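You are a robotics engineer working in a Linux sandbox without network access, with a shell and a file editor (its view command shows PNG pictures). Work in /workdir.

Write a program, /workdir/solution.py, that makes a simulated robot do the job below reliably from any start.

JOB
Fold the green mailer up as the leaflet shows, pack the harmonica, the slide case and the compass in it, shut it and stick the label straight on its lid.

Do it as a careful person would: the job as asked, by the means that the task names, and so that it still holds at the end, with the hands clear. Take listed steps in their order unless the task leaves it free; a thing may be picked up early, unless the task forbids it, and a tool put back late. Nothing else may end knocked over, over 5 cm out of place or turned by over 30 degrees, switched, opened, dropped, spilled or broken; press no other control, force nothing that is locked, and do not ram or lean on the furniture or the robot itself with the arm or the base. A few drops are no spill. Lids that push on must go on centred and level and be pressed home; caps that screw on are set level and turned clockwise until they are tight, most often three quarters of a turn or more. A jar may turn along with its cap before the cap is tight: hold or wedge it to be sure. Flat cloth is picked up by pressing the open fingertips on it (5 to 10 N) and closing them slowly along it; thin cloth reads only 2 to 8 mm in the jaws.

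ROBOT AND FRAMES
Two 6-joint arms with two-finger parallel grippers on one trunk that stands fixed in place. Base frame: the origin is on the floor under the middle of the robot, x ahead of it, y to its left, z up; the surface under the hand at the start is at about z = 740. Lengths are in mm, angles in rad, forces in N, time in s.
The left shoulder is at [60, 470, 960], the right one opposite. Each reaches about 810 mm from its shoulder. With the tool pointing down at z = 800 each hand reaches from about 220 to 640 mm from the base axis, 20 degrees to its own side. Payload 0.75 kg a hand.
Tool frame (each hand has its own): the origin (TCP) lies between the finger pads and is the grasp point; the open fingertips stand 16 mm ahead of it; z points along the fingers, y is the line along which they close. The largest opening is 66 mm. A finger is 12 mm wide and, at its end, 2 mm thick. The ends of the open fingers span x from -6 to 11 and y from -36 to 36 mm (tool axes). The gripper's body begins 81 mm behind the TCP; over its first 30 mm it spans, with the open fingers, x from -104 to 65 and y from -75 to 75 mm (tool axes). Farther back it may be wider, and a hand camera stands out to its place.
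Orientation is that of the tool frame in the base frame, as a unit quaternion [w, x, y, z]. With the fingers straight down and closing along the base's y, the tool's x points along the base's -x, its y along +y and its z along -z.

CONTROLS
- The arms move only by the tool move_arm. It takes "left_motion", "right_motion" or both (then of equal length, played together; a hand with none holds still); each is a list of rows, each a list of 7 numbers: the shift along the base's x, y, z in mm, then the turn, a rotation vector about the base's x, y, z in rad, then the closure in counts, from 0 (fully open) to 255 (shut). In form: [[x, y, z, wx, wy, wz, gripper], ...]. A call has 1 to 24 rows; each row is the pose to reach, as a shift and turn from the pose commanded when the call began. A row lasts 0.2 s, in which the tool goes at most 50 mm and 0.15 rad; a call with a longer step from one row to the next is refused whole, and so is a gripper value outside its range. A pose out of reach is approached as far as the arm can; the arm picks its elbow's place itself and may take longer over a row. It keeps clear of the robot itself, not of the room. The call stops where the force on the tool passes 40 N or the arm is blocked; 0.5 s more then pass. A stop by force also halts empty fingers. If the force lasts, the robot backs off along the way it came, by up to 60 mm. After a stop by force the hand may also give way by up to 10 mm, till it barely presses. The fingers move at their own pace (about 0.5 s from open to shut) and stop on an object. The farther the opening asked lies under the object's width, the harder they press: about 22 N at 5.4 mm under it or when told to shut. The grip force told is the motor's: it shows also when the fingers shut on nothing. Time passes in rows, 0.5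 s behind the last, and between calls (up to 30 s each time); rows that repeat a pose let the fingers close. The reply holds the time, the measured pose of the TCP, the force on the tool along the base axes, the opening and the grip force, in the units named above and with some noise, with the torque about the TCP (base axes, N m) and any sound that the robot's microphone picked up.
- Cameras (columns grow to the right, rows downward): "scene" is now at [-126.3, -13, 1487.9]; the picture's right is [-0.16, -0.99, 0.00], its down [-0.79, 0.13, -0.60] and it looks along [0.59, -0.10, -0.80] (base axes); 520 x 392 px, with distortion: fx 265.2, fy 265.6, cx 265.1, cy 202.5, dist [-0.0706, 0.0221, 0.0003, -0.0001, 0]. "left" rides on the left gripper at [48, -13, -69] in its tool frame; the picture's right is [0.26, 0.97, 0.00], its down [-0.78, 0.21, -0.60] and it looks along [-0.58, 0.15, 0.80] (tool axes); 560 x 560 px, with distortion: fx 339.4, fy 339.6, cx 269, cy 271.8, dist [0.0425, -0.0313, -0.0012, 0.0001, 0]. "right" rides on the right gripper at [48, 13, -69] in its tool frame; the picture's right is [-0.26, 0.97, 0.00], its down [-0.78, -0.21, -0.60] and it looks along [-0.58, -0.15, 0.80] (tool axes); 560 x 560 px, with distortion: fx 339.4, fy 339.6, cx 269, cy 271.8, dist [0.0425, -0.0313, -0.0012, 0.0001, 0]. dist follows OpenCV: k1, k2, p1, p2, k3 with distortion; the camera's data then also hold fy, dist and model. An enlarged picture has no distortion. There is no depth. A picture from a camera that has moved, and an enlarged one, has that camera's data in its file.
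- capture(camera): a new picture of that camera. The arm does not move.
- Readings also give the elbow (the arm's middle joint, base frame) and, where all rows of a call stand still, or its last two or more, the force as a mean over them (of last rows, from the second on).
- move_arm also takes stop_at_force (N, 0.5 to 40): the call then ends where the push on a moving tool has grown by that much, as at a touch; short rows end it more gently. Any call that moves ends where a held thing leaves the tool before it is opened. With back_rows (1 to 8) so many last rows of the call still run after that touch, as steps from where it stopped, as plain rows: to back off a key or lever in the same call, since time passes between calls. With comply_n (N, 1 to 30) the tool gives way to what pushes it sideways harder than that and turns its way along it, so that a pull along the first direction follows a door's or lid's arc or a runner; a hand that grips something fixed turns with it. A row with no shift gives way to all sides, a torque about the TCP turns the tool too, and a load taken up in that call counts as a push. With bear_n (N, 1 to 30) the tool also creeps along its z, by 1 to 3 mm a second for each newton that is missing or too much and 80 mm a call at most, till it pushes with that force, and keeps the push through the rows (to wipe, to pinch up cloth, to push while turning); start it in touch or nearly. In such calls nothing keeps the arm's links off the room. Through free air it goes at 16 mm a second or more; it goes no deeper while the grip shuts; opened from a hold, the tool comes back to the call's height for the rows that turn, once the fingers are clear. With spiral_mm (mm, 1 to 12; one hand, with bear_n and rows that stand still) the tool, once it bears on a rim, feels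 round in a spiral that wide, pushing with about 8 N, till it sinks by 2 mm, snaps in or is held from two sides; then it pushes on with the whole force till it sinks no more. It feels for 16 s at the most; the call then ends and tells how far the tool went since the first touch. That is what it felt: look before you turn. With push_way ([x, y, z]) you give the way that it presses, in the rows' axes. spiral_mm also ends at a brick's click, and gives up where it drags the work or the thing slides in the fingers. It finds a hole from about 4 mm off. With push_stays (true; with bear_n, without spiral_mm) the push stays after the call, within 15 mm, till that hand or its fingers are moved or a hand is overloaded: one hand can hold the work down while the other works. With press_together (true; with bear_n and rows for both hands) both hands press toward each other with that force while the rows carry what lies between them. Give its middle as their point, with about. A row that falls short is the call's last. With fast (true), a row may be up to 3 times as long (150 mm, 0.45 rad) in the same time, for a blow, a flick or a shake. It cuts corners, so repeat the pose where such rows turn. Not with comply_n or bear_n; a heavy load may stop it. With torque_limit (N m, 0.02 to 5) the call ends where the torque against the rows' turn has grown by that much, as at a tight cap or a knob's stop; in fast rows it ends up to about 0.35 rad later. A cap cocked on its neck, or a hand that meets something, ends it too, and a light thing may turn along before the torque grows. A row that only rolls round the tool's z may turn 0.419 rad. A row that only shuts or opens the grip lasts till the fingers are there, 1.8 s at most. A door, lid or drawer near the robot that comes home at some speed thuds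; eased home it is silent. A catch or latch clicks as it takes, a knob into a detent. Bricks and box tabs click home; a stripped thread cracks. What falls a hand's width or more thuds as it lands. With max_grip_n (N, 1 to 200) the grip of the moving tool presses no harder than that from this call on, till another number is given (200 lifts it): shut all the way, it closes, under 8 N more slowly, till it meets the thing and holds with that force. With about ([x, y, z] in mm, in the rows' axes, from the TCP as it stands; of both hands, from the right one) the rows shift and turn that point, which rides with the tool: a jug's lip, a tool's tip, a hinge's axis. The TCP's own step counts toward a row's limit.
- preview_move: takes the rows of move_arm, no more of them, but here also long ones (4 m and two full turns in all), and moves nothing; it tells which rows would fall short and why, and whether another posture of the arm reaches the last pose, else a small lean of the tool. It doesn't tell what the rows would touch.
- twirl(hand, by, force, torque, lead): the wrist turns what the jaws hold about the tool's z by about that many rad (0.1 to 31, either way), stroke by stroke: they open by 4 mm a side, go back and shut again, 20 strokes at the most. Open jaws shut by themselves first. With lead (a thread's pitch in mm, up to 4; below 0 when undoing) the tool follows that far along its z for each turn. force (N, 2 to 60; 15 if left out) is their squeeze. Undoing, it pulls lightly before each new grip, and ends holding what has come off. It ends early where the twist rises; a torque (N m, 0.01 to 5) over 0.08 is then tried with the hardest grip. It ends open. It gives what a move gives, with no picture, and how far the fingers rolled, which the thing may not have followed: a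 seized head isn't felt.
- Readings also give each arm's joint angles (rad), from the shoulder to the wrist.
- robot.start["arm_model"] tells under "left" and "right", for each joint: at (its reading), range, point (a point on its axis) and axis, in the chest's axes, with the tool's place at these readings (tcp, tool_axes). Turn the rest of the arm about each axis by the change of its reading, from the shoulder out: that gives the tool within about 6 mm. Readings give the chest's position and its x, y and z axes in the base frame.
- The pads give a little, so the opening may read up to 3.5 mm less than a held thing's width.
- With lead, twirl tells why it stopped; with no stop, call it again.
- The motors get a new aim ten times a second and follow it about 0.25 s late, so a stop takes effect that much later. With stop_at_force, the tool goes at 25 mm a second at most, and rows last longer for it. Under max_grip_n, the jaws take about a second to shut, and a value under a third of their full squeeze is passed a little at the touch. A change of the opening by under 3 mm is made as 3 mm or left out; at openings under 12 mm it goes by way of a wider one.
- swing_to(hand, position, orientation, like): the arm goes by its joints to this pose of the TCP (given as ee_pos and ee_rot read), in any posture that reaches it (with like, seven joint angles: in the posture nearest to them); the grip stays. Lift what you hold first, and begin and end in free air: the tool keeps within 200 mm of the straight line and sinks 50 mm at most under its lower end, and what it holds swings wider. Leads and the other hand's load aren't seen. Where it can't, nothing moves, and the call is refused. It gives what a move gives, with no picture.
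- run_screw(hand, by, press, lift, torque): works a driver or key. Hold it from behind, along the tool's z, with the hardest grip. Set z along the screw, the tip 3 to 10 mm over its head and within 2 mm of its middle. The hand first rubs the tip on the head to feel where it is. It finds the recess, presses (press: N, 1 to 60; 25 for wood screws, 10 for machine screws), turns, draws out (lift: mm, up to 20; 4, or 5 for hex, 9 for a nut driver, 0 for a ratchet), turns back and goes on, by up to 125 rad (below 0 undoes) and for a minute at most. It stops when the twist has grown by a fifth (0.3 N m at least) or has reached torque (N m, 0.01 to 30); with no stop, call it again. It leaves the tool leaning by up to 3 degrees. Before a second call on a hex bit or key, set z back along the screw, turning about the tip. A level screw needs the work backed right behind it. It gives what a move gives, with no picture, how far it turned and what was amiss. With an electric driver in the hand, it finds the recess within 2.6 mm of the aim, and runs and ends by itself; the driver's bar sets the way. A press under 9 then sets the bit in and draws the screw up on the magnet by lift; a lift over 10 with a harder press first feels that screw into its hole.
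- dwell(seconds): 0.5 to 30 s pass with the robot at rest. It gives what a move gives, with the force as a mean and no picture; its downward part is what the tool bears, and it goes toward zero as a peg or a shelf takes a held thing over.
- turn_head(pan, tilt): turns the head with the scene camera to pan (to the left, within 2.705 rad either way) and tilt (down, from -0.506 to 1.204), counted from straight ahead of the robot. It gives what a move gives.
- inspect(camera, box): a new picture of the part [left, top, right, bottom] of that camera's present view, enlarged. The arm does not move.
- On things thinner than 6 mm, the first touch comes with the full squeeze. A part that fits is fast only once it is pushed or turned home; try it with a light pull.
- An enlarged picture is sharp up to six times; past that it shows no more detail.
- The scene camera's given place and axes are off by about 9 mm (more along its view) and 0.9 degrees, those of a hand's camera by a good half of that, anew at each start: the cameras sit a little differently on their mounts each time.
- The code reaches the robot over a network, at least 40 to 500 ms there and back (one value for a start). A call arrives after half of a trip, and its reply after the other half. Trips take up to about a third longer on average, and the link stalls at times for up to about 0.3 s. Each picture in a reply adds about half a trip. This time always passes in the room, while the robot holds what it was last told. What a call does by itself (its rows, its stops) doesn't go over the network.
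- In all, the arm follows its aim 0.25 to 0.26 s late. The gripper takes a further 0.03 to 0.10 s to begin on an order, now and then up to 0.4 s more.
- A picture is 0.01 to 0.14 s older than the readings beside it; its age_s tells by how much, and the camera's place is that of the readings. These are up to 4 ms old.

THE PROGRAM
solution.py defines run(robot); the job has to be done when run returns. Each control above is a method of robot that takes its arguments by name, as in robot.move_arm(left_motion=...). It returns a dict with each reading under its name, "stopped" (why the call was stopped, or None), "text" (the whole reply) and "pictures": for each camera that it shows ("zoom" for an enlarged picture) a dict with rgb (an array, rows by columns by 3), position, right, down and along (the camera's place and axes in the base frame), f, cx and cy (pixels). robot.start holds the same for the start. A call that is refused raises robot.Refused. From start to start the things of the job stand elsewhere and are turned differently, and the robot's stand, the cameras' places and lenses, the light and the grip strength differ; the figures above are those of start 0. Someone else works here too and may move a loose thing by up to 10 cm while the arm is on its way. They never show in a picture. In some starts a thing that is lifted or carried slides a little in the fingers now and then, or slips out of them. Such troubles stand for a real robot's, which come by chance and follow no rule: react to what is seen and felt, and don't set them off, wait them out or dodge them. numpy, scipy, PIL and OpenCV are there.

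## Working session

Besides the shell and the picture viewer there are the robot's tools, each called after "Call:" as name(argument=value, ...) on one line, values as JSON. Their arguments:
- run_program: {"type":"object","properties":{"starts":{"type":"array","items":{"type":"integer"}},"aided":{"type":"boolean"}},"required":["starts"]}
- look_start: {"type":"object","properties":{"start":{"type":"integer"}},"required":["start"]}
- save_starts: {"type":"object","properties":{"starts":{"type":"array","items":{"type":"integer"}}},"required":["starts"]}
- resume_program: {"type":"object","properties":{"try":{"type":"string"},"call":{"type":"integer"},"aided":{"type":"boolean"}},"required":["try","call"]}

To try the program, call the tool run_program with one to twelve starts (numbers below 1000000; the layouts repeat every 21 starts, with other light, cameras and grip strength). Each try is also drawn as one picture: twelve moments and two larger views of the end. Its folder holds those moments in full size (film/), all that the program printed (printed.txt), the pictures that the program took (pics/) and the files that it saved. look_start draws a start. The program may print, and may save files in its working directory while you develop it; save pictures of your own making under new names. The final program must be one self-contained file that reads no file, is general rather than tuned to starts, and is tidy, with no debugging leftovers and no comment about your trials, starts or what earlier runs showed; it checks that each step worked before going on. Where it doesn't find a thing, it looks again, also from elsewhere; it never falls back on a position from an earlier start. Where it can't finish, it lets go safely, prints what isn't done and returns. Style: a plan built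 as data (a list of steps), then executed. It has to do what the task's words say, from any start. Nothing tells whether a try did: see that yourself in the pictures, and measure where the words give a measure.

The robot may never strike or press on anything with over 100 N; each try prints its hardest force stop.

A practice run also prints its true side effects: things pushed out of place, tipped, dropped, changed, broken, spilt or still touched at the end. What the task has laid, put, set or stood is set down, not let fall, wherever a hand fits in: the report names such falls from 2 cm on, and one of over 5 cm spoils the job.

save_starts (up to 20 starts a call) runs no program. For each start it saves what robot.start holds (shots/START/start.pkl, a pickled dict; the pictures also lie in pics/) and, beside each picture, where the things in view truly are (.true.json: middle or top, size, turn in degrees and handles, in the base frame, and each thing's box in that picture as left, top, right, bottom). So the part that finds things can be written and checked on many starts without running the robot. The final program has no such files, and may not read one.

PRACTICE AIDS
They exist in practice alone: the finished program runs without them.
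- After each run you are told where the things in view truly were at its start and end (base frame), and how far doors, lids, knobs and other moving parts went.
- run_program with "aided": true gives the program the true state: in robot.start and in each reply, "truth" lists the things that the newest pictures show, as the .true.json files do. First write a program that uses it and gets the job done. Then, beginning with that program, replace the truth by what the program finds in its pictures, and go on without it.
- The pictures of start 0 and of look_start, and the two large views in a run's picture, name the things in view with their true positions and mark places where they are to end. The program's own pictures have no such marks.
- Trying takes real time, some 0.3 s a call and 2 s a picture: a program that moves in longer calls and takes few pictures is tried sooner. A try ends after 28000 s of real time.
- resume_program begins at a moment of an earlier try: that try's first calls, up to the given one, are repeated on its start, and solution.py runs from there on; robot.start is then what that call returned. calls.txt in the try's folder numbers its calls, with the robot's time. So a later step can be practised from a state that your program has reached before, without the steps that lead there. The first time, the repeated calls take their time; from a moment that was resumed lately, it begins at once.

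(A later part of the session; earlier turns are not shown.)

```bash
cd /workdir && ls src dev && wc -l src/*.py && cat src/65_walls.py
```

```text
dev:
__pycache__
blank.py
body.py
build.py
ca.py
cal.pkl
cal1.py
cal2.py
cb.py
cc.py
cd.py
core.py
data.py
dry.py
ed.py
fb.py
final.py
gap.py
geo.py
harness.py
kin.py
lg.py
logs.py
model.py
opt.py
plot.py
pries.py
prog.py
rect.py
rig.py
rolls.py
rolls2.py
sheet.py
slides.sh
steps.py
sv1.py
sv2.py
t1.py
t2.py
t3.py
t4.py
t5.py
t6.py
t7.py
td.py
te.py
tf.py
tj.py
top.py
tr.sh
tv.py
tv2.py
zooms.pkl

src:
00_head.py
10_mailer.py
20_arms.py
30_vision.py
35_calibration.py
40_things.py
50_job.py
55_survey.py
60_handling.py
65_walls.py
70_sides.py
75_packing.py
80_lid.py
85_label.py
90_plan.py
   91 src/00_head.py
  102 src/10_mailer.py
  360 src/20_arms.py
  162 src/30_vision.py
   94 src/35_calibration.py
  139 src/40_things.py
  143 src/50_job.py
   54 src/55_survey.py
  127 src/60_handling.py
  206 src/65_walls.py
  173 src/70_sides.py
  107 src/75_packing.py
   87 src/80_lid.py
  103 src/85_label.py
   64 src/90_plan.py
 2012 total
# ---------------------------------------------------------------- steps: front wall, back wall, ears

class Flat(namedtuple("Flat", "hinge outward length axes")):
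    """A panel that lies on the table, and the open hand whose outer finger works at its cut edge."""

    def at(self, angle, beyond=0, off=-1, press=0, lift=0, width=OPEN):
        cos, sin = cos_sin(angle)
        along, normal = cos * self.outward + sin * UP, cos * UP - sin * self.outward
        point = [*self.hinge, CARD / 2 + 6 * abs(self.axes[2, 0])] + (self.length + beyond) * along + off * normal
        return by_finger(point, self.axes, width, self.outward, lift * normal - press * along)


def pry(job, side, flat, top, press, down, seconds):
    """Stand a finger on the table, press it against the cut edge and take the edge up along its arc."""
    beside = flat.at(0, 8)
    job.travel(side, beside.shifted(70 * UP))
    job.move(side, beside.shifted(50 * UP), beside.shifted(6 * UP))
    job.move(side, beside, beside.pushing(-down * UP), step=2.5)
    job.move(side, flat.at(0, 6, press=down / 2, lift=-down), flat.at(0, press=press, lift=-down), step=2.5)
    job.move(side, *[flat.at(a, press=np.interp(a, (0, 40), (press, 8.5)), lift=1) for a in np.linspace(0, top, 9)],
             step=4)
    job.rig.wait(seconds)
    job.move(side, flat.at(.7 * top, press=4), flat.at(.5 * top, 4), flat.at(.4 * top, 14), step=10)


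FRONT_WALL = Flat((20, -56.5), -DEEP, 58.8, rot_x(12) @ leaning(0, 0, 180))
FRONT_HOLD = on_card(-10, 19, leaning(32, 38, -150))
HANDLE = "right back ear"
BACK_EAR = Flat((95, 82), ACROSS, 53, sideways(10))
BACK_HOLD = on_card(0, 20, leaning(-78, 28, -170))
FLOOR_HOLD = on_card(34, -2, leaning(-70, 18, -158))


def behind_front(angle, force=0):
    """The outer finger behind the front wall, with its tip well past the wall's edge."""
    beyond, off, press, width = (np.interp(angle, (0, 12, 30, 60, 90, 120), values) for values in (
        (-1, -2, -5, -7, -8, -8), (-1, -9, -9, -6, -2, -2), (1.7, 1.7, 1.2, .6, 0, 0), (66, 66, 66, 60, 40, 20)))
    return FRONT_WALL.at(angle, beyond, off, force * press, force, width)


def nipping(tilt, down=0, width=61):
    """The inner fingertip on the floor beside the front crease, the outer one at the wall's cut edge."""
    return by_finger(np.array([45, -53, 4.0]), rot_x(-tilt) @ leaning(0, 0, 180), width, DEEP, -down * UP)


def front_work():
    return [(RIGHT, [nipping(10), nipping(32)]), (LEFT, [FRONT_HOLD]),
            (RIGHT, [behind_front(9).shifted(-12 * DEEP), behind_front(90), behind_front(140)])]


def square_blank(job):
    make_room(job, *front_work())


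def nip_front(job):
    """Squeeze the wall's edge against a finger that presses on the floor, and roll the hand about that finger."""
    start = nipping(-2.5, 0, OPEN)
    job.hover({RIGHT: start.shifted(70 * UP)})
    job.move(RIGHT, start.shifted(45 * UP), start.shifted(6 * UP))
    job.confirm()
    job.rig.settle(RIGHT)
    job.move(RIGHT, start, start.pushing(-19 * UP), step=2.5)
    job.move(RIGHT, nipping(-2.5, 19, 63).opened(50), hold=4, max_grip_n=11)
    job.move(RIGHT, *[nipping(*stage).opened(50) for stage in ((8, 19), (20, 17), (32, 15))], turn=.06)
    job.rig.wait(12)
    job.move(RIGHT, nipping(17, 8).opened(50), turn=.06)
    job.move(RIGHT, nipping(17, 8).opened(OPEN), hold=1, max_grip_n=200)
    job.move(RIGHT, nipping(10).shifted(-8 * DEEP + 5 * UP).opened(OPEN), nipping(0).shifted(-15 * DEEP + 70 * UP).opened(OPEN),
             step=12)


def raise_front(job):
    make_room(job, *front_work())
    if job.state["front"] < 9:
        nip_front(job)
        job.state["front"] = 15
        job.park()
        job.look("front")
        demand(job.state["front"] >= 9, "the front wall did not come up")
    press_on(job, {LEFT: FRONT_HOLD}, 21)
    start = job.state["front"]
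    job.travel(RIGHT, behind_front(start).shifted(50 * UP - 12 * DEEP))
    job.move(RIGHT, behind_front(start).shifted(-12 * DEEP), step=12)
    job.move(RIGHT, *[behind_front(a, 4) for a in np.linspace(start, 140, 14)], step=6)
    job.rig.wait(20)
    job.move(RIGHT, *[behind_front(a) for a in np.linspace(130, 68, 5)], step=10)
    job.move(RIGHT, job.here(RIGHT).shifted(60 * UP))
    job.state["front"] = 80
    lift_off(job, LEFT)
    job.park()
    job.look("front")
    demand(job.state["front"] > 70, "the front wall does not stand")


def round_ear(wall, ear=None, out=11, off=0, width=0, lift=0, down=0):
    """The jaws round the back wall's right ear, with the lower fingertip out mm from its crease.
    As the wall rises, the hand lays the ear flat and swings up, clear of the table."""
    slant, swing = (np.interp(wall, (0, 20, 45, 60, 85, 146), angles)
                    for angles in ((43, 38, 26, 16, 0, -9), (0, 0, 8, 17, 34, 34)))
    ear = slant if ear is None else ear
    point = on_panel({"back": wall, HANDLE: ear}, HANDLE, 95 + out, 98, off)
    frames = fold_frames({"back": wall, HANDLE: max(ear, slant - width / 5)})
    axes = rot_x(-max(0, wall - 125) / 2) @ frames[HANDLE][0] @ tool_axes([*np.negative(cos_sin(swing)), 0], UP)
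    return Aim(np.maximum(point, (0, 0, 5)) + axes[:, 1] * width / 2, axes, width,
               lift * frames["back"][0][:, 2] - down * UP)


def back_work():
    return [(RIGHT, [BACK_EAR.at(0, 8)]), (LEFT, [BACK_HOLD]),
            (RIGHT, [round_ear(0, 30, 70, -22, OPEN).shifted(80 * UP), *map(round_ear, (0, 45, 85, 146))])]


def raise_back(job):
    """The lid hangs on the back wall's edge, so the wall is folded by a pinch on its ear."""
    make_room(job, *back_work())
    wall = job.state["back"]
    if wall > 72:
        return
    press_on(job, {LEFT: BACK_HOLD}, 18)
    for press, down in ((9, 4.5), (11, 7), (13, 10)):
        if max(wall, job.state[HANDLE]) < 15:
            pry(job, RIGHT, BACK_EAR, 60, press, down, 6)
            job.move(RIGHT, BACK_EAR.at(26, 35).shifted(70 * UP))
            job.look(HANDLE)
    ear = job.state[HANDLE]
    demand(max(wall, ear) >= 15, "the back ear did not come up")
    beside = round_ear(wall, ear, 70, -22, OPEN)
    job.travel(RIGHT, beside.shifted(80 * UP + 15 * ACROSS), wrist_bend(job, RIGHT, back_work()[-1][1]))
    job.move(RIGHT, beside.shifted(25 * UP + 15 * ACROSS), beside, step=20)
    job.rig.settle(RIGHT)
    job.move(RIGHT, round_ear(wall, ear, 22, -7, OPEN), round_ear(wall, None, 13, -3, 24), step=6)
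    job.move(RIGHT, round_ear(wall), hold=4, max_grip_n=22); peek(job, 'pinched')
    demand(1 < job.rig.arms[RIGHT].width < 7, "the back ear is not between the fingers")
    job.move(RIGHT, *[round_ear(a, lift=np.interp(a, (0, 15, 85), (0, 5, 2))) for a in np.linspace(wall, 85, 12)],
             step=6, turn=.06)
    job.move(RIGHT, round_ear(85, down=8))
    job.state.update({"back": 82, HANDLE: 0}); peek(job, '85')
    lift_off(job, LEFT, approach=70 * UP)
    job.park(LEFT)
    job.move(RIGHT, *[round_ear(a, down=np.interp(a, (120, 146), (8, 11))) for a in np.linspace(85, 146, 8)],
             step=6, turn=.06); peek(job, '146')
    job.rig.wait(20)
    job.move(RIGHT, *[round_ear(a, down=5) for a in np.linspace(140, 88, 5)], round_ear(85), step=6, turn=.06)
    job.move(RIGHT, round_ear(85).opened(30), hold=1, max_grip_n=200)
    job.move(RIGHT, job.here(RIGHT).backed(80))
    job.park()
    job.look("back", HANDLE, lid=3)
    demand(job.state["back"] > 70, "the back wall does not stand")


class Tab(namedtuple("Tab", "name y tilt azimuths force")):
    """An ear or a wing. The shut fingers push it round at y, and swing between two azimuths."""

    def behind(self, state, angle, out=36, off=-4, push=0):
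        name = part(RIGHT, self.name)
        rot, shift = fold_frames({**state, name: angle})[name]
        return Aim(rot @ [PANELS[name].hinge[0] + out, self.y, CARD / 2 + off] + shift,
                   leaning(np.interp(angle, (-10, 152), self.azimuths), self.tilt, 0), 0,
                   push * self.force * (rot[:, 2] - .5 * (angle < 60) * rot[:, 0]))

    def approach(self, state, angle):
        clear = self.behind(state, angle - 10, 45, -14)
        return [clear.shifted(35 * ACROSS + 95 * UP), clear.shifted(16 * ACROSS + 45 * UP), clear]

    def retreat(self, state):
        clear = self.behind(state, 75, off=-14)
        return [*[self.behind(state, a) for a in np.linspace(OVERFOLD, 85, 4)], clear, clear.shifted(40 * ACROSS + 70 * UP)]


EARS = [Tab("back ear", 80, 55, (16, -17), 0), Tab("front ear", -80, 45, (-14, 5), 0)]
WINGS = [Tab("wing", 160, 55, (16, -16), 3)]
OVERFOLD = 152


def fold_tabs(job, side, tabs, hold, force, approach):
    """Fold a side's ears or its wing so far that they spring back to a right angle."""
    names = [part(side, tab.name) for tab in tabs]
    if min(job.state[name] for name in names) > 80:
        return
    make_room(job, (-side, [hold]), *[(side, tab.approach(job.state, 0) + tab.retreat(job.state)) for tab in tabs])
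    press_on(job, {-side: hold}, force, approach)
    for tab in tabs:
        start = job.state[part(side, tab.name)]
        if start > 80:
            continue
        way_in, way_out = tab.approach(job.state, start), tab.retreat(job.state)
        job.travel(side, way_in[0], wrist_bend(job, side, way_in + way_out))
        job.move(side, *way_in)
        job.move(side, *[tab.behind(job.state, a, push=1) for a in np.linspace(start, OVERFOLD, 11)], step=9)
        job.rig.wait(16)
        job.move(side, *way_out, step=14)
        job.state[part(side, tab.name)] = 90
    lift_off(job, -side, approach=approach)
    job.park()
    job.look(*names)
    demand(min(job.state[name] for name in names) > 78, "the card springs back too far")


def fold_ears(job, side):
    fold_tabs(job, side, EARS, FLOOR_HOLD, 15, 110 * UP)


def fold_wing(job, side):
    fold_tabs(job, side, WINGS, FLOOR_BRACE, 22, UNDER_LID)
```

```bash
cd /workdir && cat src/70_sides.py
```

```text
# ---------------------------------------------------------------- steps: the side walls

SIDE_WALL = Flat((159.6, 0), ACROSS, 61, sideways(10))


def on_end(y, z, width=OPEN, down=0, roll=0):
    """The flanks of the open fingers on the top edges of the ears, or on the finished side wall.
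    The rear fingertip is at (y, z); a roll lifts the other one."""
    return by_finger(np.array([76, y, z]), leaning(-7, 68, roll), width, DEEP, -down * UP)


def inner_wall_back(folds, depth, off=-2):
    """The point depth mm from the inner wall's crease, and the way to push there. The folds are
    those of the outer wall, the rim and the inner wall."""
    cos, sin = cos_sin(np.cumsum([*folds, 90]))
    ways = np.array([cos, np.zeros(4), sin])
    return ways @ [58, 6.8, depth, off] + [98.2, 0, CARD / 2], ways[:, -1]


def lifting(point, way, lean, force=0, width=OPEN):
    """The outer fingertip at a point, pushing that way."""
    return by_finger(np.array(point), sideways(lean), width, ACROSS, force * way)


def rolling(point, way, lean, force, width):
    """The inner fingertip at a point, pushing that way."""
    return by_finger(point - 3 * DEEP, rot_x(12) @ sideways(lean, True), width, -ACROSS, force * way)


def astride(z, lean, width, force=(0, 0, 0), x=100):
    """The jaws round the side wall, with the outer fingertip on its outside."""
    return by_finger(np.array([x, -3, z]), rot_x(12) @ sideways(lean, True), width, ACROSS, force)


UNDER_EDGE = [lifting((232, 0, 4), UP, 18), lifting((211, 0, 4), UP, 20), lifting((208, 0, 22), UP, 27, 1)]
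STANDING_UP = [lifting(*inner_wall_back(folds, depth), lean, force) for folds, depth, lean, force in (
    ((25, 5, 22), 46, 35, 2), ((45, 8, 22), 37, 40, 2), ((70, 8, 20), 18, 48, 2), ((88, 8, 18), 7, 52, 3))]


def raise_side(job, side):
    """Pry the side's edge off the table, get a finger under it and stand the outer wall up."""
    outer, roll = part(side, "outer"), part(side, "roll")
    if job.state[outer] > 35:
        return
    fold_ears(job, side)
    make_room(job, (-side, [FLOOR_HOLD]), (side, [SIDE_WALL.at(0, 8), *UNDER_EDGE, *STANDING_UP]), *side_work(side))
    press_on(job, {-side: FLOOR_HOLD}, 20, 110 * UP)
    job.travel(side, SIDE_WALL.at(15, 25).shifted(50 * UP))
    for top, press, down in ((40, 9, 5), (44, 12, 8), (48, 14, 11)):
        if job.state[outer] + job.state[roll] < 8:
            pry(job, side, SIDE_WALL, top, press, down, 3)
            job.move(side, SIDE_WALL.at(15, 25).shifted(30 * UP))
            job.look(roll)
    demand(job.state[outer] + job.state[roll] >= 8, "the side wall's edge did not come up")
    job.move(side, UNDER_EDGE[0].shifted(8 * UP), step=12)
    job.move(side, *UNDER_EDGE, step=5)
    job.move(side, *STANDING_UP, step=7); peek(job, '90')
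    job.rig.wait(12)
    job.move(side, STANDING_UP[2], lifting(*inner_wall_back((48, 5, 15), 25, -8), 45), step=8)
    job.move(side, job.here(side).backed(40).shifted(40 * UP))
    job.state[outer] = 50
    lift_off(job, -side, approach=110 * UP)
    job.park()
    job.look(outer, roll)
    demand(job.state[outer] > 35, "the side wall springs back too far")


def stand_walls(job, side):
    """Draw the front and back walls nearly upright by their ears. Then draw them home one after
    the other and keep them there, with both fingers on the level part of the ears' edges. A roll
    of the hand eases the back wall: past upright, it puts the lid's wing in the side's way."""
    job.hover({side: on_end(37, 120)})
    job.move(side, on_end(37, 110), on_end(37, 76), step=20)
    for _ in range(2):
        job.move(side, on_end(37, 68), on_end(37, 65, OPEN, 8), on_end(26, 60, 46, 8), step=1.5); peek(job, 'stroke')
        job.move(side, on_end(26, 62, 46), on_end(26, 76, 46), on_end(37, 76), step=5)
    job.state.update(front=84, back=80)
    job.look()
    job.move(side, on_end(42, 76, roll=7), on_end(42, 68, roll=7), step=5)
    job.move(side, on_end(42, 64, OPEN, 7, 7), on_end(30, 60, OPEN, 7, 7), step=1.5); peek(job, 'back')
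    job.move(side, on_end(31, 60, OPEN, 8, 2), turn=.015)
    job.state.update(front=90, back=89)
    for roll in (-2.5, -3.3, -4.1, -4.9):
        job.move(side, on_end(32, 60, 56, 13, roll), turn=.015, hold=2)
        job.look()
        if job.state["back"] < 89.2:
            break
    demand(min(job.state["front"], job.state["back"]) > 85.5, "the front and back walls do not stand upright")


def rolling_at(folds, lean, width, force=6, depth=20, off=-2):
    return rolling(*inner_wall_back(folds, depth, off), lean, force, width)


def first_roll(outer, roll):
    """The inner finger comes down outside of the standing side and pushes it over, so near the
    rim that the rim's crease yields before the inner wall's does."""
    return [rolling_at((outer, roll / 2, roll / 2), 14, 40, 0, 46, -22), rolling_at((85, 8, 12), 18, OPEN, 2),
            rolling_at((90, 14, 15), 18, OPEN), rolling_at((90, 50, 17), 20, OPEN), rolling_at((90, 85, 22), 18, 56)]


def over_top(outer, lean, width, height=52, force=(0, 0, 0)):
    """The jaws round the top of a side that is rolled over, with the outer fingertip on the outer wall."""
    axes = sideways(lean) if lean > 30 else rot_x(12) @ sideways(lean, True)
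    return by_finger(on_panel({"right outer": outer}, "right outer", 98.2 + height, 0, -3), axes, width, ACROSS, force)


def up_to_upright(outer, lean, width, height):
    return [over_top(angle, lean, width, height) for angle in np.linspace(outer - 16, 90, 4)]


def bear_on_rim(job, side):
    """Press the rim of a side that is rolled over down flat, so that its crease yields."""
    way = up_to_upright(job.state[part(side, "outer")], 58, 24, 53)
    job.travel(side, way[0].backed(50))
    job.move(side, *way, step=8); peek(job, 'stood')
    job.move(side, over_top(90, 58, 13, 57, (-4, 0, 0)), over_top(90, 58, 10, 54, (-4, 0, -10)),
             over_top(90, 58, 10, 51, (-6, 0, -29)), step=3); peek(job, 'borne')
    job.rig.wait(10)
    job.move(side, over_top(90, 58, 10, 54), *way[::-1], way[0].backed(60), step=8)


PINCHING = [astride(16, 12, 43, x=101), astride(13, 5, 32, x=101), astride(14, 5, 24)]


def side_work(side):
    return [(-side, [on_end(30, 60, 56)]), (side, [*first_roll(50, 18), *PINCHING, astride(16, -14, 10)])]


def pinch_side(job, side):
    """Pinch the inner wall to the outer one and rock the hand till both tabs click home; count the clicks."""
    arm = job.rig.arms[side]
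    said = job.move(side, *PINCHING[:2], step=4, turn=.05); peek(job, '32')
    demand(arm.miss() < 13, "the inner wall does not go down")
    said += job.move(side, PINCHING[2], step=2)
    said += job.move(side, astride(16, 5, 12).opened(0), step=2, hold=5, max_grip_n=200); peek(job, 'shut')
    demand(arm.width < 16, "the walls do not come together")
    for lean in (5, -2, -8, -14):
        if said.count("click") < 2:
            said += job.move(side, astride(16, lean, 10, -8 * UP).opened(0), hold=1, turn=.03); peek(job, str(lean))
    job.move(side, astride(16, 0, 10).opened(0), turn=.05)
    job.move(side, astride(16, 0, 10).opened(34), hold=2)
    job.move(side, job.here(side).backed(85), step=15)
    return said.count("click")


def lock_side(job, side):
    """While the other hand holds the mailer and its walls, roll the inner wall in and lock it."""
    outer, roll, was_up = part(side, "outer"), part(side, "roll"), job.locked(side)
    make_room(job, *side_work(side))
    if job.locked(-side):
        press_on(job, {-side: on_end(20, 65, 36)}, 12, 50 * UP)
    else:
        stand_walls(job, -side)
        peek(job, 'on ears')
    if was_up or job.state[roll] > 70:
        if not was_up:
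            bear_on_rim(job, side)
        way = up_to_upright(job.state[outer], 20, 44, 47)
    else:
        way = first_roll(job.state[outer], job.state[roll])
    job.travel(side, way[0].shifted(40 * UP))
    job.move(side, *way[:-2], step=8); peek(job, 'up')
    job.move(side, way[-2], step=4); peek(job, '50')
    job.move(side, way[-1], step=4); peek(job, 'level')
    job.state.update({outer: 90, roll: 180})
    clicks = pinch_side(job, side)
    lift_off(job, -side, approach=60 * UP)
    job.park()
    job.look(outer, **{part(-side, ear.name): 5 for ear in EARS})
    demand(job.locked(side) and (was_up or clicks), "the side wall's tabs did not take")
    job.state.update({"front": 89.5, "back": 89.5, outer: 90, roll: 180, **{part(side, e.name): 90 for e in EARS}})
```

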